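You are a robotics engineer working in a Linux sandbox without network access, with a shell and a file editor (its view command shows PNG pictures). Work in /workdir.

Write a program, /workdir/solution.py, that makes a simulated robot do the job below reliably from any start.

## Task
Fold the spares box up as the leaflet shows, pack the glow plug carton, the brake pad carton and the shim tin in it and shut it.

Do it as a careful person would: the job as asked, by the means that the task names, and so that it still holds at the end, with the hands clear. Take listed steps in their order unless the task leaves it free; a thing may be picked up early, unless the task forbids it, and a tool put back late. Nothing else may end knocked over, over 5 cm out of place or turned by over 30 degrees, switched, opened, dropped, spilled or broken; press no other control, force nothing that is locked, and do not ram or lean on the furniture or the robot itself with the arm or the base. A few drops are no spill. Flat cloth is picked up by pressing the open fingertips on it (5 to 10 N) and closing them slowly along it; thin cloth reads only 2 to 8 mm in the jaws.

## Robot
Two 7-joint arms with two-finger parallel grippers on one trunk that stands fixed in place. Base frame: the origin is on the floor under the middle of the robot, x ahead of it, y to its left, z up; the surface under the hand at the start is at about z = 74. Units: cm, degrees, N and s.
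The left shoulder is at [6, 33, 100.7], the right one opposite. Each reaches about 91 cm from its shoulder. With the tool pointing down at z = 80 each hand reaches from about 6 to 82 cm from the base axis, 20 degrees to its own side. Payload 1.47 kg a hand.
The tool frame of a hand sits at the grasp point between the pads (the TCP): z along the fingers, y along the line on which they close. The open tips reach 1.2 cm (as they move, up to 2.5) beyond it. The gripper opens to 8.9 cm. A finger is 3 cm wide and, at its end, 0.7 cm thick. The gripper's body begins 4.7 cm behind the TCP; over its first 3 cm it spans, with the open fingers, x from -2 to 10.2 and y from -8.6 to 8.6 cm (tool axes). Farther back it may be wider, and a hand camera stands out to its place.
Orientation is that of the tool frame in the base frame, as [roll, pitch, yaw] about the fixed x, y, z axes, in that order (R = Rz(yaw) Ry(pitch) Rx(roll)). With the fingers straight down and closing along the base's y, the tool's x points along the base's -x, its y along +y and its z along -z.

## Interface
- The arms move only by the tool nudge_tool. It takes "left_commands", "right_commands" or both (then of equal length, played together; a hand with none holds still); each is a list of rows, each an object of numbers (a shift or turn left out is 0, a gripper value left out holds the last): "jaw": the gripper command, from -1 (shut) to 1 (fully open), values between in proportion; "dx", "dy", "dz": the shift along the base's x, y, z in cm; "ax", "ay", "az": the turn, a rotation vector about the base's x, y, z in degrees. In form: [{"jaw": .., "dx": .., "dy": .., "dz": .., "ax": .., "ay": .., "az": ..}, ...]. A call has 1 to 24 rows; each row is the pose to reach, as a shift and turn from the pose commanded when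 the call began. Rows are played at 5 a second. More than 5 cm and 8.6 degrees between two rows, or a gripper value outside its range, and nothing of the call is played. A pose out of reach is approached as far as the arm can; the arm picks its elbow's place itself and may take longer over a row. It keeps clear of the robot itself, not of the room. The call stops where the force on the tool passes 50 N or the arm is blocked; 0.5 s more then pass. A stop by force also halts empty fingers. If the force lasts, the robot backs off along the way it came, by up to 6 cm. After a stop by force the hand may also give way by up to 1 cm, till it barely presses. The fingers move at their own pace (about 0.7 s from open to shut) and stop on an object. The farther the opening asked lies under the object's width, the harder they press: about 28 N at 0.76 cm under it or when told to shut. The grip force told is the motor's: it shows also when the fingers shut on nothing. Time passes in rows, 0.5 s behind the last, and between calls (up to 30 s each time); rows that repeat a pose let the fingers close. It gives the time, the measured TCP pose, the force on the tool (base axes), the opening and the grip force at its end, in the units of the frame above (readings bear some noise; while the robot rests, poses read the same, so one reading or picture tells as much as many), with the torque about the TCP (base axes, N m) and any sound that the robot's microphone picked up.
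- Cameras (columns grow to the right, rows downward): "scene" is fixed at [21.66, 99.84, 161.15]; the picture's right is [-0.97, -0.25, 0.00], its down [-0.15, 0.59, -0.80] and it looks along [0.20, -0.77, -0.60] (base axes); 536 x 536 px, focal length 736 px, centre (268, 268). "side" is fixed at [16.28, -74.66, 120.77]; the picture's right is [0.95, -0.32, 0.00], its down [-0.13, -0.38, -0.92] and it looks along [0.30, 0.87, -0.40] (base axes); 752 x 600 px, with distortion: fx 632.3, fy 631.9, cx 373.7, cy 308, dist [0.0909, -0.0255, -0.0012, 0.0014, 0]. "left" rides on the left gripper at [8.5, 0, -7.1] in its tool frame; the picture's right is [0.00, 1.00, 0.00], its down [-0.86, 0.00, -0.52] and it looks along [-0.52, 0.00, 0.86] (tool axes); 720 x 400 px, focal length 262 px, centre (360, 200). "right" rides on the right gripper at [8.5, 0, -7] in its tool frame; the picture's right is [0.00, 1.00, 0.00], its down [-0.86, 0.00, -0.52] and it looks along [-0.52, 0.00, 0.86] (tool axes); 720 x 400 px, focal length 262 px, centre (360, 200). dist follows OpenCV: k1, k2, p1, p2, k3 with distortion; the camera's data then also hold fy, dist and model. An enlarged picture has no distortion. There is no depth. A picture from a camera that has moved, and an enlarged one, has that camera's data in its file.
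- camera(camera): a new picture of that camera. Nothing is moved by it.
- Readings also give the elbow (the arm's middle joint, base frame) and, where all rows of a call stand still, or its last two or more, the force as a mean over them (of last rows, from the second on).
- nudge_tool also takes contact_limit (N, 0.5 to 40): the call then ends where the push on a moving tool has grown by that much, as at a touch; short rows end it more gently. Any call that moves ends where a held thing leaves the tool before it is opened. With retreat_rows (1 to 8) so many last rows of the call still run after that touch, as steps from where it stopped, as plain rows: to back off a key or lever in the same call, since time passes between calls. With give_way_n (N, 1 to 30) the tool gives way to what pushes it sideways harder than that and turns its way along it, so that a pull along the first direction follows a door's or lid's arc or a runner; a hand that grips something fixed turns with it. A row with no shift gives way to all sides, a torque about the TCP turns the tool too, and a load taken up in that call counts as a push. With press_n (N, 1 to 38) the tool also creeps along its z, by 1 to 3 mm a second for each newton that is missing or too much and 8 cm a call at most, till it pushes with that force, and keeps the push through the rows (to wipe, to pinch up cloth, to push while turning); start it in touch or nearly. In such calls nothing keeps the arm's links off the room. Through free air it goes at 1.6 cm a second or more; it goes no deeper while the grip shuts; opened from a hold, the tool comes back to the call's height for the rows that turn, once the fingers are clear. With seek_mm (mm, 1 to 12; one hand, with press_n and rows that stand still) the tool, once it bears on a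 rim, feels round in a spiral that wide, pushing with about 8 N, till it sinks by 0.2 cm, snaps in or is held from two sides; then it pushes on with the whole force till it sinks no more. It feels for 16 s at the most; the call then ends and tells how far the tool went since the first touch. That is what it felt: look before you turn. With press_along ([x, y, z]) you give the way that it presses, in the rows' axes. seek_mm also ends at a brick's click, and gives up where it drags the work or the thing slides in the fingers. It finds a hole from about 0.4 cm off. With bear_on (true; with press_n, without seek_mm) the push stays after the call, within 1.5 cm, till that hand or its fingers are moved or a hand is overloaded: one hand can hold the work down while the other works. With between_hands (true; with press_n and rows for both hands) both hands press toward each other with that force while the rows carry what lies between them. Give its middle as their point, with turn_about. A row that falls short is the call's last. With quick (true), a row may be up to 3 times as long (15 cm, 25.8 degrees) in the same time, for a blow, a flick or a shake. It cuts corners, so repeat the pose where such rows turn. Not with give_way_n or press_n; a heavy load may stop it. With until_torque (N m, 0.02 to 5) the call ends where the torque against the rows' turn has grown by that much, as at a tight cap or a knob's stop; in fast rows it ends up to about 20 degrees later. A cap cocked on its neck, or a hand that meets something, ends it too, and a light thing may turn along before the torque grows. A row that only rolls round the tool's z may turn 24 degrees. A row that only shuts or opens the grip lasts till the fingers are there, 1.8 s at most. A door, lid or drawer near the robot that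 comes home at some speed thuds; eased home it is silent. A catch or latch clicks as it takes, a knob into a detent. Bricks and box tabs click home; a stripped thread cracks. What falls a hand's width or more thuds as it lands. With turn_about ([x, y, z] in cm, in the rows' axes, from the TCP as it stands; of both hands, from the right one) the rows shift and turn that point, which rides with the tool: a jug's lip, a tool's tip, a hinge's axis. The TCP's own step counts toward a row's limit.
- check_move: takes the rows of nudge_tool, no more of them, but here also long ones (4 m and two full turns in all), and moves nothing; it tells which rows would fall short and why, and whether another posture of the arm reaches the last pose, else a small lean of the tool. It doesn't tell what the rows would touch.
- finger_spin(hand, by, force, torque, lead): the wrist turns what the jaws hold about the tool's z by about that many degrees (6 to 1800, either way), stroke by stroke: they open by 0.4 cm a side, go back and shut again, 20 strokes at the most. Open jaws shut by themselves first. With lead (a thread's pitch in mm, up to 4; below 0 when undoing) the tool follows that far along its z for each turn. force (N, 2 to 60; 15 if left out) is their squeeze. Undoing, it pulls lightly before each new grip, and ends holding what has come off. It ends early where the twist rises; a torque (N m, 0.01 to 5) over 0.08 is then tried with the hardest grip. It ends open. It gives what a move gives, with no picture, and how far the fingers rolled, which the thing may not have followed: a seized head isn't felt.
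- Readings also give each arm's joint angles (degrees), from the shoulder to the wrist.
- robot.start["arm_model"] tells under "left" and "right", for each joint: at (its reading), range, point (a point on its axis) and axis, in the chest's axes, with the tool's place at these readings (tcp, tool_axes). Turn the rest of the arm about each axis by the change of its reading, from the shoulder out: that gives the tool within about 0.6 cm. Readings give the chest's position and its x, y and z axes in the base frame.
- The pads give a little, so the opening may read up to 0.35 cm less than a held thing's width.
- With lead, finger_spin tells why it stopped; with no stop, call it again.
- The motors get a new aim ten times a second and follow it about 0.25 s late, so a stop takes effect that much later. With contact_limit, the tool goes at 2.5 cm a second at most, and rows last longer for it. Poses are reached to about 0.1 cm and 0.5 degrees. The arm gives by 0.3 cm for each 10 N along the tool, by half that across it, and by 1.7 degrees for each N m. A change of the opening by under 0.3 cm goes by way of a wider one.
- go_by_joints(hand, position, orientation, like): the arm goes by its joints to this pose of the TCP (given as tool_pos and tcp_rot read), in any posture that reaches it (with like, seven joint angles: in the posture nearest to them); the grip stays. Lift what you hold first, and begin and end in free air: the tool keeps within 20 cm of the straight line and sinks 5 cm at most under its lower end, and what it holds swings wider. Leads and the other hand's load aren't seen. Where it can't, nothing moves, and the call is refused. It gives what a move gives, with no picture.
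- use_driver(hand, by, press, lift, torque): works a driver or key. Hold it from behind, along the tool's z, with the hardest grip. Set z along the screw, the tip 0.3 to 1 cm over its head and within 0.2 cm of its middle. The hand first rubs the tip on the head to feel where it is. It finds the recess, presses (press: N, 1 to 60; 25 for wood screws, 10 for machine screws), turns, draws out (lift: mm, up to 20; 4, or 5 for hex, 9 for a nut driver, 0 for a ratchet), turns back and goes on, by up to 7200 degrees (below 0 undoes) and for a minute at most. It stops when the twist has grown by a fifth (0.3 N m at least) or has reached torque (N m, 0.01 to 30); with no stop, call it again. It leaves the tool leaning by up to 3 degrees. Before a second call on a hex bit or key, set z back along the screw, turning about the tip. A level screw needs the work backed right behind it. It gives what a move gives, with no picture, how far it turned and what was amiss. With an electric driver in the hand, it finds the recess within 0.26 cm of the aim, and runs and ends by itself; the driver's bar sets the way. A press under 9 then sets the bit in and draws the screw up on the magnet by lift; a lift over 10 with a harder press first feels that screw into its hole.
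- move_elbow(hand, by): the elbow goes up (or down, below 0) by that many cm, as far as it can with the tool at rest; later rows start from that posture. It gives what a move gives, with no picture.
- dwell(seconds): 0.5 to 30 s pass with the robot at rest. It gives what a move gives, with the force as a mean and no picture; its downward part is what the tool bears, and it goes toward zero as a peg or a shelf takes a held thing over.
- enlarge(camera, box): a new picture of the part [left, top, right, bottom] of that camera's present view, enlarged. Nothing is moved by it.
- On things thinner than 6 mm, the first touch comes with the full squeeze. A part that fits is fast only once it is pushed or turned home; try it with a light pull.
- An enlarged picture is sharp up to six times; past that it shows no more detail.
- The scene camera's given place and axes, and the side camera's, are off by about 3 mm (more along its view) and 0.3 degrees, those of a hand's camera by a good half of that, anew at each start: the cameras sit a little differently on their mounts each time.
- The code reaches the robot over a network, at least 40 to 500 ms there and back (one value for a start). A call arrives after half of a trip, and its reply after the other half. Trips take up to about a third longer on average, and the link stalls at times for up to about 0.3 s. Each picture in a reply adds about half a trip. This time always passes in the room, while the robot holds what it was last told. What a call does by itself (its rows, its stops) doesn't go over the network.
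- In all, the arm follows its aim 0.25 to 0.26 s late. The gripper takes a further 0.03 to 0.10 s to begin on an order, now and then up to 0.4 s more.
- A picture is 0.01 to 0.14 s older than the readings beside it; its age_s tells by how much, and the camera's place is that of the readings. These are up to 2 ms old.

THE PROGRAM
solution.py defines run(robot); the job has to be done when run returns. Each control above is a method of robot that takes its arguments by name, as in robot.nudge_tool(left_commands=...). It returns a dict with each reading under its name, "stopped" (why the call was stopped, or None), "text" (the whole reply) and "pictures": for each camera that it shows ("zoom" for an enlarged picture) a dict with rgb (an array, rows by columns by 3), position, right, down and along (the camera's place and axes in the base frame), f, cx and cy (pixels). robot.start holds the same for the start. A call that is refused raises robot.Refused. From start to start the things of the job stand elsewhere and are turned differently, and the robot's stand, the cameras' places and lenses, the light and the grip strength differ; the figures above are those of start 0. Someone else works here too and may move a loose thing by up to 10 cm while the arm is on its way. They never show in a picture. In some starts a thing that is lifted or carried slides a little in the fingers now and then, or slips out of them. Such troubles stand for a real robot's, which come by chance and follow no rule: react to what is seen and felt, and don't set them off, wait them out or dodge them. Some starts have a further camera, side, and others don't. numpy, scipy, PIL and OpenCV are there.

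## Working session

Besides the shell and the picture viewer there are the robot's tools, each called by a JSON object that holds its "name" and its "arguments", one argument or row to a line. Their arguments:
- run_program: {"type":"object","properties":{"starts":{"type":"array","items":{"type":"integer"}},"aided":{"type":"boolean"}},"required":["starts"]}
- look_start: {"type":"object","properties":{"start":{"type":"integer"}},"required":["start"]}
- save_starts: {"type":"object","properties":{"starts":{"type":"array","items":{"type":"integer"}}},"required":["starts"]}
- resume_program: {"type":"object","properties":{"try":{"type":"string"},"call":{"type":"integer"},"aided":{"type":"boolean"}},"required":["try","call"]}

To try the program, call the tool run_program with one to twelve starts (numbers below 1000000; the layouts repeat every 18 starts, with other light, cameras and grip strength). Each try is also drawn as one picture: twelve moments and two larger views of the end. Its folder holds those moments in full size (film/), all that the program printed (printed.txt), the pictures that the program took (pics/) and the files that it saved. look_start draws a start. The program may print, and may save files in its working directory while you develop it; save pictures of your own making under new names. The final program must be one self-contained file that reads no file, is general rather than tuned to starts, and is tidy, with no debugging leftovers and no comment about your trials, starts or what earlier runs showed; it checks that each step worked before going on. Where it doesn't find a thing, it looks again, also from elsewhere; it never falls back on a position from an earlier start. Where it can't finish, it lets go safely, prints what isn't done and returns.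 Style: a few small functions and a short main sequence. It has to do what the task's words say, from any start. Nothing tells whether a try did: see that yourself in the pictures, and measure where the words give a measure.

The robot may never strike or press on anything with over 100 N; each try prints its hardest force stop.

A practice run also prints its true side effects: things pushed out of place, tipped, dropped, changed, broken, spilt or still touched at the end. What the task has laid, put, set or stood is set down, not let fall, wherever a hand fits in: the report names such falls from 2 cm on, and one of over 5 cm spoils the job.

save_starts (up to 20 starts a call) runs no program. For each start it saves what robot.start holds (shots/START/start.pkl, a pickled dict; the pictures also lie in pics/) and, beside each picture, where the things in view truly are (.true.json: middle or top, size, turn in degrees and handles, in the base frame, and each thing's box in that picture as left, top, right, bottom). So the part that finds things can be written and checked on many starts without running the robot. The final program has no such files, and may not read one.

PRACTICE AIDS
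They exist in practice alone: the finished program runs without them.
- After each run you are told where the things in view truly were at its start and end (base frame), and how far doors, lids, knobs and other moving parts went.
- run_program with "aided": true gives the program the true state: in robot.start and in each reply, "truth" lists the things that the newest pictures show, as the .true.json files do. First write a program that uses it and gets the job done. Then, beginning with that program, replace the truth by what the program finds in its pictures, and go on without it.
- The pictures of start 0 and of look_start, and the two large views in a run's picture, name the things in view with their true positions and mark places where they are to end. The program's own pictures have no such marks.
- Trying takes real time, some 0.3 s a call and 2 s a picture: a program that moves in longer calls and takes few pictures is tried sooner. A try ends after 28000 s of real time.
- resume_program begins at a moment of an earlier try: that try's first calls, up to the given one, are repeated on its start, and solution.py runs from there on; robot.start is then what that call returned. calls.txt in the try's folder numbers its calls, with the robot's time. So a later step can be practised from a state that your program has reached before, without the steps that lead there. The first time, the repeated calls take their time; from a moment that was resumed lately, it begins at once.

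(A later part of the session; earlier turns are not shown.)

{"name": "run_program", "arguments": {
  "starts": [1092,1093,1094,1095,1096,1097,1099,1108,1109,1110,1115,1117],
  "aided": false
}}

```text
start 1092: the program ran to its end; ended at 607 s after 278 calls; force stops 0; side effects: none; picture: runs/075_start1092/film.png
truly, at the start (base frame, cm): spares box middle [37.6, 3.3, 74.1], turned -121.0 degrees; glow plug carton middle [28.0, 22.4, 74.9], turned 103.0 degrees; spares box inside top [37.7, 3.2, 74.3], turned -121.0 degrees; brake pad carton middle [45.5, 21.5, 74.9], turned 108.0 degrees; shim tin middle [35.3, -18.1, 74.9], turned 146.0 degrees; spares box right lid wing middle [48.8, -13.7, 74.1], turned to 0.0 degrees (shut 90.0, open 0.0); spares box right back ear middle [40.5, -9.8, 74.1], turned to 0.0 degrees (shut 90.0, open 0.0); spares box lid middle [53.1, -6.0, 74.1], turned to 0.0 degrees (shut 90.0, open 0.0); spares box back wall middle [45.6, -1.5, 74.1], turned to -0.0 degrees (shut 90.0, open 0.0); spares box left front ear middle [34.4, 16.6, 74.1], turned to -0.0 degrees (shut 90.0, open 0.0); spares box right side middle [32.5, -5.1, 74.1], turned to 0.0 degrees (shut 90.0, open 0.0); spares box lid flap middle [60.3, -10.3, 74.1], turned to 0.0 degrees (shut 90.0, open 0.0); spares box left side middle [42.6, 11.8, 74.1], turned to 0.0 degrees (shut 90.0, open 0.0); spares box left lid wing middle [57.9, 1.4, 74.1], turned to 0.0 degrees (shut 90.0, open 0.0); spares box left back ear middle [50.6, 7.0, 74.1], turned to 0.0 degrees (shut 90.0, open 0.0); spares box front wall middle [29.6, 8.1, 74.1], turned to -0.0 degrees (shut 90.0, open 0.0)
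truly, at the end (base frame, cm): spares box middle [46.3, 2.5, 74.1], turned -88.0 degrees; glow plug carton middle [44.8, -2.0, 75.2], turned 2.0 degrees; spares box inside top [46.4, 2.5, 74.3], turned -88.0 degrees; brake pad carton middle [44.6, 6.2, 75.2], turned -178.0 degrees; shim tin middle [49.3, 3.0, 75.2], turned 162.0 degrees; sealed bearing middle [51.5, -43.0, 74.4], turned -90.0 degrees; sealed bearing middle [51.5, -37.0, 74.4], turned -90.0 degrees; sealed bearing middle [57.5, -43.0, 74.4], turned -90.0 degrees; sealed bearing middle [57.5, -37.0, 74.4], turned -90.0 degrees; input shaft middle [66.0, -35.5, 78.3], turned -90.0 degrees; geared output shaft middle [66.0, -42.5, 77.3], turned -90.0 degrees; spares box left side middle [46.0, 10.2, 76.3], turned to 89.3 degrees (shut 90.0, open 0.0); spares box left lid wing middle [46.3, 9.8, 76.8], turned to 87.3 degrees (shut 90.0, open 0.0); spares box left front ear middle [39.3, 7.3, 76.3], turned to 89.5 degrees (shut 90.0, open 0.0); spares box wall top middle [39.4, 2.3, 78.5], turned to 90.3 degrees (shut 90.0, open 0.0)
truly, parts that move: spares box right lid wing turns from 90 (shut) to 0 (open) degrees: 0 at the start, -1 to 97.8 on the way, 87.3 at the end; spares box right back ear turns from 90 (shut) to 0 (open) degrees: 0 at the start, -24.9 to 163.8 on the way, 90.6 at the end; spares box lid turns from 90 (shut) to 0 (open) degrees: 0 at the start, -0.3 to 91 on the way, 91 at the end; spares box back wall turns from 90 (shut) to 0 (open) degrees: -0 at the start, -0.8 to 90.6 on the way, 89.3 at the end; spares box left front ear turns from 90 (shut) to 0 (open) degrees: -0 at the start, -27.9 to 162.5 on the way, 89.5 at the end; spares box right side turns from 90 (shut) to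 0 (open) degrees: 0 at the start, 0 to 144.9 on the way, 89.3 at the end; spares box lid flap turns from 90 (shut) to 0 (open) degrees: 0 at the start, 0 to 107.2 on the way, 88.8 at the end; spares box left side turns from 90 (shut) to 0 (open) degrees: 0 at the start, 0 to 146.5 on the way, 89.3 at the end
The box is packed and shut.

start 1093: the program ran to its end; ended at 659 s after 283 calls; force stops 0; side effects: none; picture: runs/075_start1093/film.png
truly, at the start (base frame, cm): spares box middle [45.2, -3.0, 74.1], turned -60.0 degrees; glow plug carton middle [41.8, 18.2, 74.9], turned -18.0 degrees; spares box inside top [45.3, -2.9, 74.3], turned -60.0 degrees; brake pad carton middle [56.2, 20.7, 74.9], turned 12.0 degrees; shim tin middle [44.5, -24.3, 74.9], turned 170.0 degrees; spares box left back ear middle [48.4, 10.1, 74.1], turned to 0.0 degrees (shut 90.0, open 0.0); spares box left lid wing middle [56.8, 13.8, 74.1], turned to 0.0 degrees (shut 90.0, open 0.0); spares box left side middle [40.3, 5.5, 74.1], turned to 0.0 degrees (shut 90.0, open 0.0); spares box back wall middle [53.3, 1.6, 74.1], turned to -0.0 degrees (shut 90.0, open 0.0); spares box lid middle [60.9, 6.0, 74.1], turned to 0.0 degrees (shut 90.0, open 0.0); spares box wall top middle [34.9, -8.9, 74.1], turned to -0.0 degrees (shut 90.0, open 0.0); spares box front wall middle [37.1, -7.7, 74.1], turned to -0.0 degrees (shut 90.0, open 0.0); spares box inner wall middle [32.8, -10.1, 74.1], turned to 0.0 degrees (shut 90.0, open 0.0); spares box right front ear middle [41.8, -16.3, 74.1], turned to -0.0 degrees (shut 90.0, open 0.0); spares box left front ear middle [32.1, 0.7, 74.1], turned to -0.0 degrees (shut 90.0, open 0.0); spares box lid flap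 middle [68.2, 10.1, 74.1], turned to 0.0 degrees (shut 90.0, open 0.0)
truly, at the end (base frame, cm): spares box middle [45.8, 0.3, 74.1], turned -87.0 degrees; glow plug carton middle [44.0, -3.7, 75.2], turned 3.0 degrees; spares box inside top [46.0, 0.3, 74.3], turned -87.0 degrees; brake pad carton middle [44.1, 4.1, 75.2], turned 3.0 degrees; shim tin middle [49.0, 0.7, 75.2], turned -172.0 degrees; sealed bearing middle [61.5, -42.0, 74.4], turned -90.0 degrees; sealed bearing middle [61.5, -48.0, 74.4], turned -90.0 degrees; spares box left side middle [45.5, 8.0, 76.3], turned to 89.1 degrees (shut 90.0, open 0.0); spares box left lid wing middle [45.8, 7.6, 76.8], turned to 87.3 degrees (shut 90.0, open 0.0); sealed bearing middle [67.5, -42.0, 74.4], turned -90.0 degrees; spares box right side middle [46.2, -7.4, 76.3], turned to 89.1 degrees (shut 90.0, open 0.0); spares box right lid wing middle [46.5, -7.0, 76.8], turned to 87.3 degrees (shut 90.0, open 0.0); sealed bearing middle [67.5, -48.0, 74.4], turned -90.0 degrees; spares box right front ear middle [39.2, -5.0, 76.3], turned to 89.5 degrees (shut 90.0, open 0.0); spares box left front ear middle [38.8, 4.9, 76.3], turned to 89.5 degrees (shut 90.0, open 0.0)
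truly, parts that move: spares box left back ear turns from 90 (shut) to 0 (open) degrees: 0 at the start, -25.3 to 163.4 on the way, 89.5 at the end; spares box left lid wing turns from 90 (shut) to 0 (open) degrees: 0 at the start, 0 to 93.9 on the way, 87.3 at the end; spares box left side turns from 90 (shut) to 0 (open) degrees: 0 at the start, 0 to 145 on the way, 89.1 at the end; spares box back wall turns from 90 (shut) to 0 (open) degrees: -0 at the start, -0.8 to 90.6 on the way, 89 at the end; spares box lid turns from 90 (shut) to 0 (open) degrees: 0 at the start, -0.2 to 91.3 on the way, 91.3 at the end; spares box wall top turns from 90 (shut) to 0 (open) degrees: -0 at the start, -0 to 89.5 on the way, 89.2 at the end; spares box front wall turns from 90 (shut) to 0 (open) degrees: -0 at the start, -0.2 to 90.7 on the way, 89.3 at the end; spares box inner wall turns from 90 (shut) to 0 (open) degrees: 0 at the start, 0 to 109.8 on the way, 90.3 at the end
The box is packed and shut.

start 1094: the program ran to its end; ended at 611 s after 295 calls; force stops 0; side effects: spares box is still touched; picture: runs/075_start1094/film.png
truly, at the start (base frame, cm): spares box middle [40.5, 1.7, 74.1], turned -74.0 degrees; glow plug carton middle [55.0, 20.3, 74.9], turned 96.0 degrees; spares box inside top [40.7, 1.7, 74.3], turned -74.0 degrees; brake pad carton middle [29.0, 19.8, 74.9], turned -76.0 degrees; shim tin middle [36.2, -22.4, 74.9], turned -163.0 degrees; spares box right front ear middle [33.9, -10.3, 74.1], turned to -0.0 degrees (shut 90.0, open 0.0); spares box right side middle [43.1, -7.8, 74.1], turned to 0.0 degrees (shut 90.0, open 0.0); spares box front wall middle [31.5, -0.8, 74.1], turned to -0.0 degrees (shut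 90.0, open 0.0); spares box left back ear middle [46.8, 13.6, 74.1], turned to 0.0 degrees (shut 90.0, open 0.0); spares box wall top middle [29.1, -1.5, 74.1], turned to -0.0 degrees (shut 90.0, open 0.0); spares box left side middle [37.9, 11.1, 74.1], turned to 0.0 degrees (shut 90.0, open 0.0); spares box inner wall middle [26.7, -2.1, 74.1], turned to 0.0 degrees (shut 90.0, open 0.0); spares box right back ear middle [52.0, -5.3, 74.1], turned to 0.0 degrees (shut 90.0, open 0.0); spares box back wall middle [49.5, 4.2, 74.1], turned to -0.0 degrees (shut 90.0, open 0.0); spares box left lid wing middle [55.9, 15.1, 74.1], turned to 0.0 degrees (shut 90.0, open 0.0); spares box left front ear middle [28.7, 8.6, 74.1], turned to -0.0 degrees (shut 90.0, open 0.0)
truly, at the end (base frame, cm): spares box middle [24.0, -20.8, 74.1], turned -46.0 degrees; glow plug carton middle [34.5, -4.3, 74.9], turned 15.0 degrees; spares box inside top [24.1, -20.7, 74.3], turned -46.0 degrees; brake pad carton middle [29.0, 19.8, 74.9], turned -76.0 degrees; shim tin middle [36.3, -22.4, 74.9], turned -162.0 degrees; spares box right side middle [29.4, -26.3, 76.3], turned to 88.8 degrees (shut 90.0, open 0.0); spares box right front ear middle [22.6, -29.1, 76.4], turned to 89.5 degrees (shut 90.0, open 0.0); sealed bearing middle [56.5, -48.0, 74.4], turned -90.0 degrees; sealed bearing middle [56.5, -42.0, 74.4], turned -90.0 degrees; spares box wall top middle [19.1, -25.6, 78.5], turned to 85.5 degrees (shut 90.0, open 0.0); spares box right lid wing middle [39.8, -17.7, 83.3], turned to -0.0 degrees (shut 90.0, open 0.0); spares box front wall middle [18.9, -25.8, 76.3], turned to 89.3 degrees (shut 90.0, open 0.0); spares box inner wall middle [19.4, -25.3, 76.4], turned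 to 93.5 degrees (shut 90.0, open 0.0); spares box right back ear middle [32.6, -19.8, 76.3], turned to 89.2 degrees (shut 90.0, open 0.0); sealed bearing middle [62.5, -48.0, 74.4], turned -90.0 degrees; sealed bearing middle [62.5, -42.0, 74.4], turned -90.0 degrees
truly, parts that move: spares box right front ear turns from 90 (shut) to 0 (open) degrees: -0 at the start, -23.5 to 161.7 on the way, 89.5 at the end; spares box right side turns from 90 (shut) to 0 (open) degrees: 0 at the start, 0 to 144.3 on the way, 88.8 at the end; spares box front wall turns from 90 (shut) to 0 (open) degrees: -0 at the start, -0.3 to 90.7 on the way, 89.3 at the end; spares box left back ear turns from 90 (shut) to 0 (open) degrees: 0 at the start, -27.9 to 162.5 on the way, 89.8 at the end; spares box wall top turns from 90 (shut) to 0 (open) degrees: -0 at the start, -0.2 to 88.7 on the way, 85.5 at the end; spares box left side turns from 90 (shut) to 0 (open) degrees: 0 at the start, 0 to 146.2 on the way, 88.9 at the end; spares box inner wall turns from 90 (shut) to 0 (open) degrees: 0 at the start, 0 to 109.7 on the way, 93.5 at the end; spares box right back ear turns from 90 (shut) to 0 (open) degrees: 0 at the start, -23.4 to 161 on the way, 89.2 at the end
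Mishap: a place is out of reach
Mishap: a place is out of reach
Mishap: a place is out of reach
Mishap: a place is out of reach
Mishap: a place is out of reach
Mishap: a place is out of reach
Not done: pack the spares, bring the box round, shut the lid

start 1095: the program ran to its end; ended at 623 s after 280 calls; force stops 0; side effects: none; picture: runs/075_start1095/film.png
truly, at the start (base frame, cm): spares box middle [42.2, -8.3, 74.1], turned -88.0 degrees; glow plug carton middle [28.6, 8.2, 74.9], turned -116.0 degrees; spares box inside top [42.4, -8.3, 74.3], turned -88.0 degrees; brake pad carton middle [39.1, 10.6, 74.9], turned -67.0 degrees; shim tin middle [38.6, -27.0, 74.9], turned 32.0 degrees; sealed bearing middle [51.5, -47.0, 74.4], turned -90.0 degrees; spares box right back ear middle [51.9, -17.7, 74.1], turned to 0.0 degrees (shut 90.0, open 0.0); sealed bearing middle [57.5, -47.0, 74.4], turned -90.0 degrees; spares box right side middle [42.7, -18.1, 74.1], turned to 0.0 degrees (shut 90.0, open 0.0); spares box left back ear middle [51.1, 1.9, 74.1], turned to 0.0 degrees (shut 90.0, open 0.0); input shaft middle [66.0, -45.5, 78.3], turned -90.0 degrees; spares box left lid wing middle [60.2, 1.3, 74.1], turned to 0.0 degrees (shut 90.0, open 0.0); sealed bearing middle [51.5, -53.0, 74.4], turned -90.0 degrees; spares box left side middle [41.8, 1.5, 74.1], turned to 0.0 degrees (shut 90.0, open 0.0); spares box right lid wing middle [61.0, -16.3, 74.1], turned to 0.0 degrees (shut 90.0, open 0.0); sealed bearing middle [57.5, -53.0, 74.4], turned -90.0 degrees
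truly, at the end (base frame, cm): spares box middle [45.9, 0.3, 74.1], turned -89.0 degrees; glow plug carton middle [44.0, -3.7, 75.2], turned 180.0 degrees; spares box inside top [46.1, 0.3, 74.3], turned -89.0 degrees; brake pad carton middle [44.3, 4.2, 75.2], turned 0.0 degrees; shim tin middle [49.2, 0.7, 75.2], turned 47.0 degrees; sealed bearing middle [51.5, -47.0, 74.4], turned -90.0 degrees; sealed bearing middle [51.5, -53.0, 74.4], turned -90.0 degrees; sealed bearing middle [57.5, -47.0, 74.4], turned -90.0 degrees; sealed bearing middle [57.5, -53.0, 74.4], turned -90.0 degrees; input shaft middle [66.0, -45.5, 78.3], turned -90.0 degrees; geared output shaft middle [66.0, -52.5, 77.3], turned -90.0 degrees; spares box left side middle [45.8, 8.0, 76.3], turned to 89.1 degrees (shut 90.0, open 0.0); spares box left lid wing middle [46.1, 7.6, 76.8], turned to 87.3 degrees (shut 90.0, open 0.0); spares box right side middle [46.0, -7.3, 76.3], turned to 89.1 degrees (shut 90.0, open 0.0); spares box right lid wing middle [46.3, -6.9, 76.8], turned to 87.3 degrees (shut 90.0, open 0.0); spares box left front ear middle [39.0, 5.2, 76.3], turned to 89.5 degrees (shut 90.0, open 0.0)
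truly, parts that move: spares box right back ear turns from 90 (shut) to 0 (open) degrees: 0 at the start, -26.8 to 162.1 on the way, 89.5 at the end; spares box right side turns from 90 (shut) to 0 (open) degrees: 0 at the start, 0 to 145.6 on the way, 89.1 at the end; spares box left back ear turns from 90 (shut) to 0 (open) degrees: 0 at the start, -20.1 to 162.5 on the way, 89.5 at the end; spares box left lid wing turns from 90 (shut) to 0 (open) degrees: 0 at the start, -0.5 to 95.2 on the way, 87.3 at the end; spares box left side turns from 90 (shut) to 0 (open) degrees: 0 at the start, 0 to 143.1 on the way, 89.1 at the end; spares box right lid wing turns from 90 (shut) to 0 (open) degrees: 0 at the start, 0 to 92.5 on the way, 87.3 at the end; spares box right front ear turns from 90 (shut) to 0 (open) degrees: -0 at the start, -26.8 to 162 on the way, 89.5 at the end; spares box back wall turns from 90 (shut) to 0 (open) degrees: -0 at the start, -0.8 to 90.6 on the way, 89.6 at the end
The box is packed and shut.

start 1096: the program ran to its end; ended at 635 s after 295 calls; force stops 0; side effects: none; picture: runs/075_start1096/film.png
truly, at the start (base frame, cm): spares box middle [48.9, -8.7, 74.1], turned -89.0 degrees; glow plug carton middle [35.3, 8.7, 74.9], turned 99.0 degrees; spares box inside top [49.1, -8.6, 74.3], turned -89.0 degrees; brake pad carton middle [64.9, 8.0, 74.9], turned 165.0 degrees; shim tin middle [47.4, -27.4, 74.9], turned 141.0 degrees; spares box left side middle [48.8, 1.2, 74.1], turned to 0.0 degrees (shut 90.0, open 0.0); spares box left front ear middle [39.3, 1.0, 74.1], turned to -0.0 degrees (shut 90.0, open 0.0); spares box left back ear middle [58.0, 1.3, 74.1], turned to 0.0 degrees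 (shut 90.0, open 0.0); spares box front wall middle [39.6, -8.8, 74.1], turned to -0.0 degrees (shut 90.0, open 0.0); spares box right front ear middle [39.5, -18.6, 74.1], turned to -0.0 degrees (shut 90.0, open 0.0); spares box wall top middle [37.1, -8.8, 74.1], turned to -0.0 degrees (shut 90.0, open 0.0); spares box inner wall middle [34.7, -8.9, 74.1], turned to 0.0 degrees (shut 90.0, open 0.0); spares box back wall middle [58.2, -8.5, 74.1], turned to -0.0 degrees (shut 90.0, open 0.0); spares box right side middle [49.1, -18.5, 74.1], turned to 0.0 degrees (shut 90.0, open 0.0); spares box left lid wing middle [67.2, 0.4, 74.1], turned to 0.0 degrees (shut 90.0, open 0.0); spares box lid middle [67.0, -8.4, 74.1], turned to 0.0 degrees (shut 90.0, open 0.0)
truly, at the end (base frame, cm): spares box middle [45.8, -0.4, 74.1], turned -90.0 degrees; glow plug carton middle [44.1, -4.3, 75.2], turned -1.0 degrees; spares box inside top [46.0, -0.4, 74.3], turned -90.0 degrees; brake pad carton middle [44.3, 3.5, 75.2], turned 1.0 degrees; shim tin middle [49.3, -0.3, 75.2], turned 156.0 degrees; sealed bearing middle [61.5, -52.0, 74.4], turned -90.0 degrees; sealed bearing middle [61.5, -58.0, 74.4], turned -90.0 degrees; spares box right side middle [45.9, -8.1, 76.3], turned to 89.1 degrees (shut 90.0, open 0.0); spares box right lid wing middle [46.1, -7.7, 76.8], turned to 87.3 degrees (shut 90.0, open 0.0); spares box left side middle [45.8, 7.3, 76.3], turned to 89.1 degrees (shut 90.0, open 0.0); spares box left lid wing middle [46.0, 6.9, 76.8], turned to 87.3 degrees (shut 90.0, open 0.0); spares box right front ear middle [39.0, -5.4, 76.3], turned to 89.5 degrees (shut 90.0, open 0.0); spares box left front ear middle [39.0, 4.5, 76.3], turned to 89.5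 degrees (shut 90.0, open 0.0); sealed bearing middle [67.5, -52.0, 74.4], turned -90.0 degrees
truly, parts that move: spares box left side turns from 90 (shut) to 0 (open) degrees: 0 at the start, 0 to 143.4 on the way, 89.1 at the end; spares box left front ear turns from 90 (shut) to 0 (open) degrees: -0 at the start, -20.8 to 161.1 on the way, 89.5 at the end; spares box left back ear turns from 90 (shut) to 0 (open) degrees: 0 at the start, -20.7 to 161.5 on the way, 89.7 at the end; spares box front wall turns from 90 (shut) to 0 (open) degrees: -0 at the start, -0.2 to 90.7 on the way, 89.4 at the end; spares box right front ear turns from 90 (shut) to 0 (open) degrees: -0 at the start, -22.1 to 163.4 on the way, 89.5 at the end; spares box wall top turns from 90 (shut) to 0 (open) degrees: -0 at the start, -0 to 88.9 on the way, 88.9 at the end; spares box inner wall turns from 90 (shut) to 0 (open) degrees: 0 at the start, 0 to 109.7 on the way, 91.6 at the end; spares box back wall turns from 90 (shut) to 0 (open) degrees: -0 at the start, -0.8 to 90.6 on the way, 89.8 at the end
The box is packed and shut.

start 1097: the program ran to its end; ended at 634 s after 281 calls; force stops 0; side effects: none; picture: runs/075_start1097/film.png
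truly, at the start (base frame, cm): spares box middle [53.9, -4.4, 74.1], turned -43.0 degrees; glow plug carton middle [39.6, 10.8, 74.9], turned 172.0 degrees; spares box inside top [54.0, -4.2, 74.3], turned -43.0 degrees; brake pad carton middle [45.8, 17.5, 74.9], turned 50.0 degrees; shim tin middle [79.5, -11.9, 74.9], turned 71.0 degrees; spares box inner wall middle [44.2, -14.8, 74.1], turned to 0.0 degrees (shut 90.0, open 0.0); spares box wall top middle [45.8, -13.0, 74.1], turned to -0.0 degrees (shut 90.0, open 0.0); spares box front wall middle [47.5, -11.2, 74.1], turned to -0.0 degrees (shut 90.0, open 0.0); spares box left front ear middle [40.2, -4.6, 74.1], turned to -0.0 degrees (shut 90.0, open 0.0); spares box right front ear middle [54.6, -18.0, 74.1], turned to -0.0 degrees (shut 90.0, open 0.0); spares box left side middle [46.7, 2.3, 74.1], turned to 0.0 degrees (shut 90.0, open 0.0); spares box right side middle [61.1, -11.1, 74.1], turned to 0.0 degrees (shut 90.0, open 0.0); spares box back wall middle [60.3, 2.5, 74.1], turned to -0.0 degrees (shut 90.0, open 0.0); spares box left back ear middle [53.1, 9.1, 74.1], turned to 0.0 degrees (shut 90.0, open 0.0); spares box right back ear middle [67.4, -4.3, 74.1], turned to 0.0 degrees (shut 90.0, open 0.0); spares box left lid wing middle [60.0, 15.1, 74.1], turned to 0.0 degrees (shut 90.0, open 0.0)
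truly, at the end (base frame, cm): spares box middle [46.1, -0.7, 74.1], turned -91.0 degrees; glow plug carton middle [44.3, -4.7, 75.2], turned 179.0 degrees; spares box inside top [46.2, -0.7, 74.3], turned -91.0 degrees; brake pad carton middle [44.2, 1.8, 75.2], turned 84.0 degrees; shim tin middle [49.4, -0.6, 75.2], turned 130.0 degrees; spares box right side middle [45.9, -8.4, 76.3], turned to 89.1 degrees (shut 90.0, open 0.0); spares box right lid wing middle [46.1, -8.0, 76.8], turned to 87.3 degrees (shut 90.0, open 0.0); spares box right front ear middle [39.1, -5.5, 76.3], turned to 89.5 degrees (shut 90.0, open 0.0); spares box left side middle [46.2, 7.0, 76.3], turned to 89.1 degrees (shut 90.0, open 0.0); spares box left lid wing middle [46.5, 6.6, 76.8], turned to 87.3 degrees (shut 90.0, open 0.0); spares box left front ear middle [39.3, 4.4, 76.3], turned to 89.5 degrees (shut 90.0, open 0.0)
truly, parts that move: spares box inner wall turns from 90 (shut) to 0 (open) degrees: 0 at the start, 0 to 108 on the way, 90.3 at the end; spares box wall top turns from 90 (shut) to 0 (open) degrees: -0 at the start, -0 to 90.9 on the way, 89 at the end; spares box front wall turns from 90 (shut) to 0 (open) degrees: -0 at the start, -0.2 to 91.2 on the way, 89.3 at the end; spares box left front ear turns from 90 (shut) to 0 (open) degrees: -0 at the start, -18.2 to 164.3 on the way, 89.5 at the end; spares box right front ear turns from 90 (shut) to 0 (open) degrees: -0 at the start, -26.1 to 163.1 on the way, 89.5 at the end; spares box left side turns from 90 (shut) to 0 (open) degrees: 0 at the start, 0 to 142.4 on the way, 89.1 at the end; spares box right side turns from 90 (shut) to 0 (open) degrees: 0 at the start, 0 to 145.3 on the way, 89.1 at the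 end; spares box back wall turns from 90 (shut) to 0 (open) degrees: -0 at the start, -0.8 to 90.6 on the way, 89.7 at the end
The box is packed and shut.

start 1099: the program ran to its end; ended at 654 s after 299 calls; force stops 0; side effects: none; picture: runs/075_start1099/film.png
truly, at the start (base frame, cm): spares box middle [35.6, 21.8, 74.1], turned -121.0 degrees; glow plug carton middle [38.7, -4.2, 74.9], turned -165.0 degrees; spares box inside top [35.7, 21.7, 74.3], turned -121.0 degrees; brake pad carton middle [53.1, 30.3, 74.9], turned -140.0 degrees; shim tin middle [38.2, -12.8, 74.9], turned 45.0 degrees; spares box right lid wing middle [46.7, 4.7, 74.1], turned to 0.0 degrees (shut 90.0, open 0.0); spares box right back ear middle [38.3, 8.7, 74.1], turned to 0.0 degrees (shut 90.0, open 0.0); spares box left side middle [40.7, 30.2, 74.1], turned to 0.0 degrees (shut 90.0, open 0.0); spares box left back ear middle [48.6, 25.4, 74.1], turned to 0.0 degrees (shut 90.0, open 0.0); spares box left front ear middle [32.5, 35.2, 74.1], turned to -0.0 degrees (shut 90.0, open 0.0); spares box right side middle [30.4, 13.5, 74.1], turned to 0.0 degrees (shut 90.0, open 0.0); spares box lid middle [51.0, 12.4, 74.1], turned to 0.0 degrees (shut 90.0, open 0.0); spares box back wall middle [43.5, 17.0, 74.1], turned to -0.0 degrees (shut 90.0, open 0.0); spares box lid flap middle [58.1, 8.0, 74.1], turned to 0.0 degrees (shut 90.0, open 0.0); spares box front wall middle [27.6, 26.7, 74.1], turned to -0.0 degrees (shut 90.0, open 0.0); spares box left lid wing middle [55.9, 19.8, 74.1], turned to 0.0 degrees (shut 90.0, open 0.0)
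truly, at the end (base frame, cm): spares box middle [45.9, 3.1, 74.1], turned -94.0 degrees; glow plug carton middle [44.1, -0.6, 75.2], turned 176.0 degrees; spares box inside top [46.0, 3.1, 74.3], turned -94.0 degrees; brake pad carton middle [44.5, 7.1, 75.2], turned 176.0 degrees; shim tin middle [49.1, 3.2, 75.2], turned 57.0 degrees; sealed bearing middle [51.5, -38.0, 74.4], turned -90.0 degrees; sealed bearing middle [51.5, -32.0, 74.4], turned -90.0 degrees; sealed bearing middle [57.5, -38.0, 74.4], turned -90.0 degrees; sealed bearing middle [57.5, -32.0, 74.4], turned -90.0 degrees; geared output shaft middle [66.0, -37.5, 77.3], turned -90.0 degrees; spares box left side middle [46.4, 10.8, 76.3], turned to 89.1 degrees (shut 90.0, open 0.0); spares box left lid wing middle [46.7, 10.3, 76.8], turned to 87.3 degrees (shut 90.0, open 0.0); spares box left front ear middle [39.4, 8.5, 76.3], turned to 89.5 degrees (shut 90.0, open 0.0); input shaft middle [66.0, -30.5, 78.3], turned -90.0 degrees; spares box wall top middle [39.0, 3.5, 78.5], turned to 89.3 degrees (shut 90.0, open 0.0); spares box lid flap middle [39.8, 3.5, 76.7], turned to 88.1 degrees (shut 90.0, open 0.0)
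truly, parts that move: spares box right lid wing turns from 90 (shut) to 0 (open) degrees: 0 at the start, -0.4 to 89.4 on the way, 87.3 at the end; spares box right back ear turns from 90 (shut) to 0 (open) degrees: 0 at the start, -22.7 to 162.1 on the way, 90.2 at the end; spares box left side turns from 90 (shut) to 0 (open) degrees: 0 at the start, 0 to 145.6 on the way, 89.1 at the end; spares box left back ear turns from 90 (shut) to 0 (open) degrees: 0 at the start, -26.9 to 163.2 on the way, 91.3 at the end; spares box left front ear turns from 90 (shut) to 0 (open) degrees: -0 at the start, -26.9 to 160.3 on the way, 89.5 at the end; spares box right side turns from 90 (shut) to 0 (open) degrees: 0 at the start, 0 to 144.1 on the way, 89.1 at the end; spares box lid turns from 90 (shut) to 0 (open) degrees: 0 at the start, -0.2 to 91.4 on the way, 91.4 at the end; spares box back wall turns from 90 (shut) to 0 (open) degrees: -0 at the start, -0.8 to 90.6 on the way, 88.8 at the end
The box is packed and shut.

start 1108: the program ran to its end; ended at 603 s after 288 calls; force stops 0; side effects: none; picture: runs/075_start1108/film.png
truly, at the start (base frame, cm): spares box middle [56.0, -3.8, 74.1], turned -55.0 degrees; glow plug carton middle [38.5, 7.5, 74.9], turned 39.0 degrees; spares box inside top [56.2, -3.7, 74.3], turned -55.0 degrees; brake pad carton middle [57.1, 17.7, 74.9], turned 5.0 degrees; shim tin middle [63.3, -23.8, 74.9], turned -104.0 degrees; spares box right front ear middle [53.9, -17.4, 74.1], turned to -0.0 degrees (shut 90.0, open 0.0); spares box inner wall middle [44.4, -12.1, 74.1], turned to 0.0 degrees (shut 90.0, open 0.0); spares box wall top middle [46.4, -10.7, 74.1], turned to -0.0 degrees (shut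 90.0, open 0.0); spares box left lid wing middle [65.9, 14.0, 74.1], turned to 0.0 degrees (shut 90.0, open 0.0); spares box front wall middle [48.4, -9.3, 74.1], turned to -0.0 degrees (shut 90.0, open 0.0); spares box left back ear middle [57.9, 9.5, 74.1], turned to 0.0 degrees (shut 90.0, open 0.0); spares box right side middle [61.7, -11.8, 74.1], turned to 0.0 degrees (shut 90.0, open 0.0); spares box lid middle [70.8, 6.7, 74.1], turned to 0.0 degrees (shut 90.0, open 0.0); spares box left front ear middle [42.6, -1.4, 74.1], turned to -0.0 degrees (shut 90.0, open 0.0); box leaflet middle [88.7, 31.3, 87.3], turned -40.0 degrees; spares box lid flap middle [77.6, 11.5, 74.1], turned to 0.0 degrees (shut 90.0, open 0.0)
truly, at the end (base frame, cm): spares box middle [46.0, 0.0, 74.1], turned -87.0 degrees; glow plug carton middle [44.4, -4.1, 75.2], turned 3.0 degrees; spares box inside top [46.1, 0.0, 74.3], turned -87.0 degrees; brake pad carton middle [44.2, 3.9, 75.2], turned 3.0 degrees; shim tin middle [49.1, 0.5, 75.2], turned -81.0 degrees; spares box left side middle [45.5, 7.7, 76.3], turned to 89.1 degrees (shut 90.0, open 0.0); spares box left lid wing middle [45.8, 7.3, 76.8], turned to 87.3 degrees (shut 90.0, open 0.0); spares box right side middle [46.4, -7.7, 76.3], turned to 89.1 degrees (shut 90.0, open 0.0); spares box right lid wing middle [46.7, -7.3, 76.8], turned to 87.3 degrees (shut 90.0, open 0.0); spares box right front ear middle [39.4, -5.4, 76.3], turned to 89.5 degrees (shut 90.0, open 0.0); spares box left front ear middle [38.8, 4.5, 76.3], turned to 89.5 degrees (shut 90.0, open 0.0)
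truly, parts that move: spares box right front ear turns from 90 (shut) to 0 (open) degrees: -0 at the start, -27.9 to 162.8 on the way, 89.5 at the end; spares box inner wall turns from 90 (shut) to 0 (open) degrees: 0 at the start, 0 to 108.1 on the way, 90 at the end; spares box wall top turns from 90 (shut) to 0 (open) degrees: -0 at the start, -0 to 90.9 on the way, 89.4 at the end; spares box left lid wing turns from 90 (shut) to 0 (open) degrees: 0 at the start, 0 to 92.7 on the way, 87.3 at the end; spares box front wall turns from 90 (shut) to 0 (open) degrees: -0 at the start, -0.2 to 90.7 on the way, 89.3 at the end; spares box left back ear turns from 90 (shut) to 0 (open) degrees: 0 at the start, -23.2 to 162.1 on the way, 89.6 at the end; spares box right side turns from 90 (shut) to 0 (open) degrees: 0 at the start, 0 to 146.3 on the way, 89.1 at the end; spares box lid turns from 90 (shut) to 0 (open) degrees: 0 at the start, -0.2 to 90.6 on the way, 90.6 at the end
The box is packed and shut.

start 1109: the program ran to its end; ended at 631 s after 299 calls; force stops 0; side effects: none; picture: runs/075_start1109/film.png
truly, at the start (base frame, cm): spares box middle [35.7, 14.0, 74.1], turned -96.0 degrees; glow plug carton middle [31.9, 30.1, 74.9], turned 97.0 degrees; spares box inside top [35.9, 13.9, 74.3], turned -96.0 degrees; brake pad carton middle [56.6, 28.6, 74.9], turned 116.0 degrees; shim tin middle [41.3, -12.0, 74.9], turned -27.0 degrees; spares box right back ear middle [43.9, 3.2, 74.1], turned to 0.0 degrees (shut 90.0, open 0.0); spares box right lid wing middle [53.0, 3.2, 74.1], turned to 0.0 degrees (shut 90.0, open 0.0); spares box right side middle [34.6, 4.2, 74.1], turned to 0.0 degrees (shut 90.0, open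 0.0); spares box back wall middle [45.0, 13.0, 74.1], turned to -0.0 degrees (shut 90.0, open 0.0); spares box lid middle [53.7, 12.0, 74.1], turned to -0.0 degrees (shut 90.0, open 0.0); spares box right front ear middle [25.2, 5.2, 74.1], turned to -0.0 degrees (shut 90.0, open 0.0); spares box lid flap middle [62.0, 11.2, 74.1], turned to 0.0 degrees (shut 90.0, open 0.0); spares box left back ear middle [45.9, 22.7, 74.1], turned to 0.0 degrees (shut 90.0, open 0.0); spares box left side middle [36.7, 23.7, 74.1], turned to 0.0 degrees (shut 90.0, open 0.0); sealed bearing middle [56.5, -32.0, 74.4], turned -90.0 degrees; spares box left lid wing middle [54.9, 20.8, 74.1], turned to 0.0 degrees (shut 90.0, open 0.0)
truly, at the end (base frame, cm): spares box middle [45.5, 2.4, 74.1], turned -92.0 degrees; glow plug carton middle [42.7, -0.7, 75.2], turned 87.0 degrees; spares box inside top [45.7, 2.4, 74.3], turned -92.0 degrees; brake pad carton middle [44.4, 6.5, 75.2], turned 177.0 degrees; shim tin middle [49.3, 2.0, 75.2], turned -16.0 degrees; sealed bearing middle [56.5, -38.0, 74.4], turned -90.0 degrees; sealed bearing middle [56.5, -32.0, 74.4], turned -90.0 degrees; sealed bearing middle [62.5, -38.0, 74.4], turned -90.0 degrees; sealed bearing middle [62.5, -32.0, 74.4], turned -90.0 degrees; spares box left side middle [45.8, 10.1, 76.3], turned to 89.2 degrees (shut 90.0, open 0.0); spares box left lid wing middle [46.1, 9.7, 76.8], turned to 87.3 degrees (shut 90.0, open 0.0); spares box left front ear middle [38.9, 7.7, 76.3], turned to 89.5 degrees (shut 90.0, open 0.0); spares box wall top middle [38.7, 2.7, 78.5], turned to 89.7 degrees (shut 90.0, open 0.0); geared output shaft middle [71.0, -37.5, 77.3], turned -90.0 degrees; spares box right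 side middle [45.2, -5.2, 76.3], turned to 89.2 degrees (shut 90.0, open 0.0); spares box right lid wing middle [45.6, -4.8, 76.8], turned to 87.3 degrees (shut 90.0, open 0.0)
truly, parts that move: spares box right back ear turns from 90 (shut) to 0 (open) degrees: 0 at the start, -26.3 to 163 on the way, 90 at the end; spares box right lid wing turns from 90 (shut) to 0 (open) degrees: 0 at the start, 0 to 100.5 on the way, 87.3 at the end; spares box right side turns from 90 (shut) to 0 (open) degrees: 0 at the start, 0 to 145.4 on the way, 89.2 at the end; spares box back wall turns from 90 (shut) to 0 (open) degrees: -0 at the start, -0.9 to 90.6 on the way, 88.3 at the end; spares box lid turns from 90 (shut) to 0 (open) degrees: -0 at the start, -0.3 to 91.9 on the way, 91.9 at the end; spares box right front ear turns from 90 (shut) to 0 (open) degrees: -0 at the start, -26.4 to 163.8 on the way, 89.5 at the end; spares box lid flap turns from 90 (shut) to 0 (open) degrees: 0 at the start, 0 to 101.8 on the way, 87.5 at the end; spares box left back ear turns from 90 (shut) to 0 (open) degrees: 0 at the start, -23 to 164 on the way, 90.3 at the end
The box is packed and shut.

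start 1110: the program ran to its end; ended at 609 s after 279 calls; force stops 0; side effects: none; picture: runs/075_start1110/film.png
truly, at the start (base frame, cm): spares box middle [37.6, 3.3, 74.1], turned -121.0 degrees; glow plug carton middle [28.0, 22.4, 74.9], turned 103.0 degrees; spares box inside top [37.7, 3.3, 74.3], turned -121.0 degrees; brake pad carton middle [45.5, 21.5, 74.9], turned 108.0 degrees; shim tin middle [35.3, -18.1, 74.9], turned 146.0 degrees; spares box right lid wing middle [48.8, -13.7, 74.1], turned to 0.0 degrees (shut 90.0, open 0.0); spares box right back ear middle [40.5, -9.8, 74.1], turned to 0.0 degrees (shut 90.0, open 0.0); spares box lid middle [53.1, -6.0, 74.1], turned to 0.0 degrees (shut 90.0, open 0.0); spares box back wall middle [45.6, -1.4, 74.1], turned to -0.0 degrees (shut 90.0, open 0.0); spares box right side middle [32.5, -5.1, 74.1], turned to 0.0 degrees (shut 90.0, open 0.0); spares box lid flap middle [60.3, -10.3, 74.1], turned to 0.0 degrees (shut 90.0, open 0.0); spares box left front ear middle [34.4, 16.6, 74.1], turned to -0.0 degrees (shut 90.0, open 0.0); spares box left lid wing middle [57.9, 1.5, 74.1], turned to 0.0 degrees (shut 90.0, open 0.0); spares box left side middle [42.6, 11.8, 74.1], turned to 0.0 degrees (shut 90.0, open 0.0); spares box left back ear middle [50.6, 7.0, 74.1], turned to 0.0 degrees (shut 90.0, open 0.0); sealed bearing middle [51.5, -37.0, 74.4], turned -90.0 degrees
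truly, at the end (base frame, cm): spares box middle [46.0, 3.1, 74.1], turned -91.0 degrees; glow plug carton middle [44.1, -1.1, 75.2], turned -1.0 degrees; spares box inside top [46.2, 3.1, 74.3], turned -91.0 degrees; brake pad carton middle [44.4, 6.9, 75.2], turned 0.0 degrees; shim tin middle [49.1, 3.3, 75.2], turned 160.0 degrees; sealed bearing middle [51.5, -37.0, 74.4], turned -90.0 degrees; sealed bearing middle [51.5, -43.0, 74.4], turned -90.0 degrees; sealed bearing middle [57.5, -37.0, 74.4], turned -90.0 degrees; sealed bearing middle [57.5, -43.0, 74.4], turned -90.0 degrees; input shaft middle [66.0, -35.5, 78.3], turned -90.0 degrees; geared output shaft middle [66.0, -42.5, 77.3], turned -90.0 degrees; spares box left side middle [46.1, 10.8, 76.3], turned to 89.2 degrees (shut 90.0, open 0.0); spares box left lid wing middle [46.3, 10.4, 76.8], turned to 87.3 degrees (shut 90.0, open 0.0); spares box left front ear middle [39.2, 8.2, 76.3], turned to 89.5 degrees (shut 90.0, open 0.0); spares box wall top middle [39.2, 3.2, 78.5], turned to 89.7 degrees (shut 90.0, open 0.0); spares box left back ear middle [52.9, 8.3, 76.3], turned to 90.4 degrees (shut 90.0, open 0.0)
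truly, parts that move: spares box right lid wing turns from 90 (shut) to 0 (open) degrees: 0 at the start, -0.6 to 96.7 on the way, 87.3 at the end; spares box right back ear turns from 90 (shut) to 0 (open) degrees: 0 at the start, -23 to 165 on the way, 90 at the end; spares box lid turns from 90 (shut) to 0 (open) degrees: 0 at the start, -0.2 to 90.4 on the way, 90.4 at the end; spares box back wall turns from 90 (shut) to 0 (open) degrees: -0 at the start, -1 to 90.6 on the way, 89.8 at the end; spares box right side turns from 90 (shut) to 0 (open) degrees: 0 at the start, 0 to 144.2 on the way, 89.2 at the end; spares box lid flap turns from 90 (shut) to 0 (open) degrees: 0 at the start, 0 to 104.8 on the way, 89.3 at the end; spares box left front ear turns from 90 (shut) to 0 (open) degrees: -0 at the start, -38.3 to 161.7 on the way, 89.5 at the end; spares box left lid wing turns from 90 (shut) to 0 (open) degrees: 0 at the start, 0 to 91.7 on the way, 87.3 at the end
The box is packed and shut.

start 1115: the program ran to its end; ended at 793 s after 410 calls; force stops 0; side effects: none; picture: runs/075_start1115/film.png
truly, at the start (base frame, cm): spares box middle [53.9, -4.4, 74.1], turned -43.0 degrees; glow plug carton middle [39.6, 10.8, 74.9], turned 172.0 degrees; spares box inside top [54.0, -4.2, 74.3], turned -43.0 degrees; brake pad carton middle [45.8, 17.5, 74.9], turned 50.0 degrees; shim tin middle [79.5, -11.9, 74.9], turned 71.0 degrees; spares box inner wall middle [44.2, -14.8, 74.1], turned to 0.0 degrees (shut 90.0, open 0.0); spares box wall top middle [45.8, -13.0, 74.1], turned to -0.0 degrees (shut 90.0, open 0.0); spares box front wall middle [47.5, -11.2, 74.1], turned to -0.0 degrees (shut 90.0, open 0.0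); spares box right front ear middle [54.6, -18.0, 74.1], turned to -0.0 degrees (shut 90.0, open 0.0); spares box left front ear middle [40.2, -4.6, 74.1], turned to -0.0 degrees (shut 90.0, open 0.0); spares box right side middle [61.1, -11.1, 74.1], turned to 0.0 degrees (shut 90.0, open 0.0); spares box left side middle [46.7, 2.3, 74.1], turned to 0.0 degrees (shut 90.0, open 0.0); spares box left back ear middle [53.1, 9.1, 74.1], turned to 0.0 degrees (shut 90.0, open 0.0); spares box left lid wing middle [60.0, 15.1, 74.1], turned to 0.0 degrees (shut 90.0, open 0.0); spares box back wall middle [60.3, 2.5, 74.1], turned to -0.0 degrees (shut 90.0, open 0.0); spares box right back ear middle [67.4, -4.3, 74.1], turned to 0.0 degrees (shut 90.0, open 0.0)
truly, at the end (base frame, cm): spares box middle [45.9, 0.0, 74.1], turned -89.0 degrees; glow plug carton middle [44.1, -3.9, 75.2], turned -179.0 degrees; spares box inside top [46.1, 0.0, 74.3], turned -89.0 degrees; brake pad carton middle [44.3, 4.1, 75.2], turned 1.0 degrees; shim tin middle [49.4, 0.4, 75.2], turned 147.0 degrees; spares box left side middle [45.8, 7.7, 76.3], turned to 89.1 degrees (shut 90.0, open 0.0); spares box left lid wing middle [46.1, 7.3, 76.8], turned to 87.3 degrees (shut 90.0, open 0.0); spares box right side middle [46.0, -7.6, 76.3], turned to 89.1 degrees (shut 90.0, open 0.0); spares box right lid wing middle [46.3, -7.2, 76.8], turned to 87.3 degrees (shut 90.0, open 0.0); spares box left front ear middle [39.0, 4.9, 76.3], turned to 89.5 degrees (shut 90.0, open 0.0); spares box right front ear middle [39.2, -5.0, 76.3], turned to 89.5 degrees (shut 90.0, open 0.0)
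truly, parts that move: spares box inner wall turns from 90 (shut) to 0 (open) degrees: 0 at the start, 0 to 110.4 on the way, 91.5 at the end; spares box wall top turns from 90 (shut) to 0 (open) degrees: -0 at the start, -0.1 to 89.1 on the way, 89.1 at the end; spares box front wall turns from 90 (shut) to 0 (open) degrees: -0 at the start, -0 to 91.4 on the way, 89.4 at the end; spares box right front ear turns from 90 (shut) to 0 (open) degrees: -0 at the start, -26 to 163.3 on the way, 89.5 at the end; spares box left front ear turns from 90 (shut) to 0 (open) degrees: -0 at the start, -23.6 to 162 on the way, 89.5 at the end; spares box right side turns from 90 (shut) to 0 (open) degrees: 0 at the start, 0 to 145.3 on the way, 89.1 at the end; spares box left side turns from 90 (shut) to 0 (open) degrees: 0 at the start, 0 to 144.4 on the way, 89.1 at the end; spares box left back ear turns from 90 (shut) to 0 (open) degrees: 0 at the start, -23.5 to 162 on the way, 89.5 at the end
Mishap: the front wall is not locked
The box is packed and shut.

start 1117: the program ran to its end; ended at 659 s after 304 calls; force stops 0; side effects: none; picture: runs/075_start1117/film.png
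truly, at the start (base frame, cm): spares box middle [35.6, 21.8, 74.1], turned -121.0 degrees; glow plug carton middle [38.7, -4.2, 74.9], turned -165.0 degrees; spares box inside top [35.7, 21.7, 74.3], turned -121.0 degrees; brake pad carton middle [53.1, 30.3, 74.9], turned -140.0 degrees; shim tin middle [38.2, -12.8, 74.9], turned 45.0 degrees; spares box left front ear middle [32.5, 35.2, 74.1], turned to -0.0 degrees (shut 90.0, open 0.0); spares box left side middle [40.7, 30.2, 74.1], turned to 0.0 degrees (shut 90.0, open 0.0); spares box right lid wing middle [46.7, 4.7, 74.1], turned to 0.0 degrees (shut 90.0, open 0.0); spares box right back ear middle [38.3, 8.7, 74.1], turned to 0.0 degrees (shut 90.0, open 0.0); spares box left back ear middle [48.6, 25.4, 74.1], turned to 0.0 degrees (shut 90.0, open 0.0); spares box front wall middle [27.6, 26.7, 74.1], turned to -0.0 degrees (shut 90.0, open 0.0); spares box wall top middle [25.5, 28.0, 74.1], turned to 0.0 degrees (shut 90.0, open 0.0); spares box inner wall middle [23.4, 29.3, 74.1], turned to 0.0 degrees (shut 90.0, open 0.0); spares box right side middle [30.4, 13.5, 74.1], turned to 0.0 degrees (shut 90.0, open 0.0); spares box lid middle [51.0, 12.4, 74.1], turned to 0.0 degrees (shut 90.0, open 0.0); spares box back wall middle [43.5, 17.0, 74.1], turned to -0.0 degrees (shut 90.0, open 0.0)
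truly, at the end (base frame, cm): spares box middle [46.2, 3.1, 74.1], turned -90.0 degrees; glow plug carton middle [44.4, -0.6, 75.2], turned -180.0 degrees; spares box inside top [46.4, 3.1, 74.3], turned -90.0 degrees; brake pad carton middle [44.6, 7.1, 75.2], turned -180.0 degrees; shim tin middle [49.4, 1.7, 75.2], turned 62.0 degrees; sealed bearing middle [51.5, -38.0, 74.4], turned -90.0 degrees; sealed bearing middle [51.5, -32.0, 74.4], turned -90.0 degrees; sealed bearing middle [57.5, -38.0, 74.4], turned -90.0 degrees; sealed bearing middle [57.5, -32.0, 74.4], turned -90.0 degrees; geared output shaft middle [66.0, -37.5, 77.3], turned -90.0 degrees; spares box left side middle [46.1, 10.8, 76.3], turned to 89.1 degrees (shut 90.0, open 0.0); spares box left lid wing middle [46.4, 10.4, 76.8], turned to 87.3 degrees (shut 90.0, open 0.0); input shaft middle [66.0, -30.5, 78.3], turned -90.0 degrees; spares box left front ear middle [39.3, 8.1, 76.3], turned to 89.5 degrees (shut 90.0, open 0.0); spares box wall top middle [39.3, 3.1, 78.5], turned to 89.5 degrees (shut 90.0, open 0.0); spares box left back ear middle [53.0, 8.4, 76.3], turned to 89.6 degrees (shut 90.0, open 0.0)
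truly, parts that move: spares box left front ear turns from 90 (shut) to 0 (open) degrees: -0 at the start, -26.6 to 163.3 on the way, 89.5 at the end; spares box left side turns from 90 (shut) to 0 (open) degrees: 0 at the start, 0 to 145.5 on the way, 89.1 at the end; spares box right lid wing turns from 90 (shut) to 0 (open) degrees: 0 at the start, 0 to 98.4 on the way, 87.3 at the end; spares box right back ear turns from 90 (shut) to 0 (open) degrees: 0 at the start, -23.8 to 162.3 on the way, 89.5 at the end; spares box left back ear turns from 90 (shut) to 0 (open) degrees: 0 at the start, -26.6 to 162.7 on the way, 89.6 at the end; spares box front wall turns from 90 (shut) to 0 (open) degrees: -0 at the start, -0.2 to 90.7 on the way, 89.3 at the end; spares box wall top turns from 90 (shut) to 0 (open) degrees: 0 at the start, 0 to 90 on the way, 89.5 at the end; spares box inner wall turns from 90 (shut) to 0 (open) degrees: 0 at the start, 0 to 109.1 on the way, 90.5 at the end
Mishap: a place is out of reach
The box is packed and shut.
```

```bash
cd /workdir; sed -n '165,300p' runs/075_start1094/calls.txt | cut -c1-170; ls runs/075_start1094/pics | grep png | tail -30 | tr '\n' ' '
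```

```text
165 360.6 s nudge_tool
166 361.8 s nudge_tool
167 365.1 s nudge_tool
168 366.2 s nudge_tool
169 367.4 s nudge_tool
170 371.6 s nudge_tool
171 371.8 s camera
172 372.1 s camera
173 373.9 s nudge_tool
174 374.0 s camera
175 374.3 s camera
176 379.2 s nudge_tool
177 384.5 s nudge_tool
178 384.7 s camera
179 386.7 s nudge_tool
180 388.2 s nudge_tool
181 389.9 s nudge_tool
182 395.8 s nudge_tool
183 397.9 s nudge_tool
184 401.1 s nudge_tool
185 402.2 s nudge_tool
186 404.0 s nudge_tool
187 408.1 s nudge_tool
188 408.3 s camera
189 408.6 s camera
190 412.9 s nudge_tool
191 413.0 s camera
192 413.3 s camera
193 413.6 s camera
194 420.0 s nudge_tool
195 420.2 s camera
196 420.5 s camera
197 420.8 s camera
198 426.3 s nudge_tool
199 426.5 s camera
200 426.8 s camera
201 431.3 s nudge_tool
202 431.5 s camera
203 431.8 s camera
204 436.1 s nudge_tool
205 436.3 s camera
206 436.6 s camera
207 440.7 s nudge_tool
208 441.8 s nudge_tool
209 442.9 s nudge_tool
210 447.2 s go_by_joints
211 449.8 s go_by_joints
212 453.6 s nudge_tool
213 453.8 s camera
214 454.1 s camera
215 459.2 s nudge_tool
216 459.4 s camera
217 459.7 s camera
218 464.2 s nudge_tool
219 464.4 s camera
220 464.7 s camera
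221 469.2 s nudge_tool
222 469.4 s camera
223 469.7 s camera
224 474.0 s nudge_tool
225 475.0 s nudge_tool
226 476.4 s nudge_tool
227 480.0 s go_by_joints
228 482.2 s go_by_joints
229 486.7 s nudge_tool
230 486.8 s camera
231 487.1 s camera
232 492.2 s nudge_tool
233 492.4 s camera
234 492.7 s camera
235 497.0 s nudge_tool
236 497.2 s camera
237 497.5 s camera
238 502.1 s nudge_tool
239 502.2 s camera
240 502.5 s camera
241 506.7 s nudge_tool
242 507.7 s nudge_tool
243 508.8 s nudge_tool
244 513.2 s go_by_joints
245 515.4 s go_by_joints
246 519.3 s nudge_tool
247 519.5 s camera
248 519.8 s camera
249 524.7 s nudge_tool
250 524.9 s camera
251 525.2 s camera
252 529.9 s nudge_tool
253 530.1 s camera
254 530.4 s camera
255 534.7 s nudge_tool
256 534.9 s camera
257 535.2 s camera
258 539.3 s nudge_tool
259 540.4 s nudge_tool
260 541.5 s nudge_tool
261 545.1 s go_by_joints
262 547.3 s go_by_joints
263 551.8 s nudge_tool
264 552.0 s camera
265 552.3 s camera
266 557.2 s nudge_tool
267 557.4 s camera
268 557.7 s camera
269 562.2 s nudge_tool
270 562.3 s camera
271 562.6 s camera
272 567.2 s nudge_tool
273 567.4 s camera
274 567.7 s camera
275 571.8 s nudge_tool
276 572.9 s nudge_tool
277 574.0 s nudge_tool
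278 578.4 s go_by_joints
279 580.5 s go_by_joints
280 584.4 s nudge_tool
281 584.6 s camera
282 584.9 s camera
283 589.9 s nudge_tool
284 590.0 s camera
285 590.4 s camera
286 595.6 s nudge_tool
287 595.8 s camera
288 596.1 s camera
289 600.6 s nudge_tool
290 600.8 s camera
291 601.1 s camera
292 605.4 s nudge_tool
293 606.3 s nudge_tool
294 607.3 s nudge_tool
295 611.3 s nudge_tool
270_right.png 271_scene.png 273_left.png 274_scene.png 276_right.png 277_scene.png 284_left.png 285_right.png 287_right.png 288_scene.png 290_left.png 291_scene.png 293_right.png 294_scene.png 301_left.png 302_right.png 304_right.png 305_scene.png 307_left.png 308_scene.png 310_right.png 311_scene.png 318_left.png 319_right.png 321_right.png 322_scene.png 324_left.png 325_scene.png 327_right.png 328_scene.png 
```

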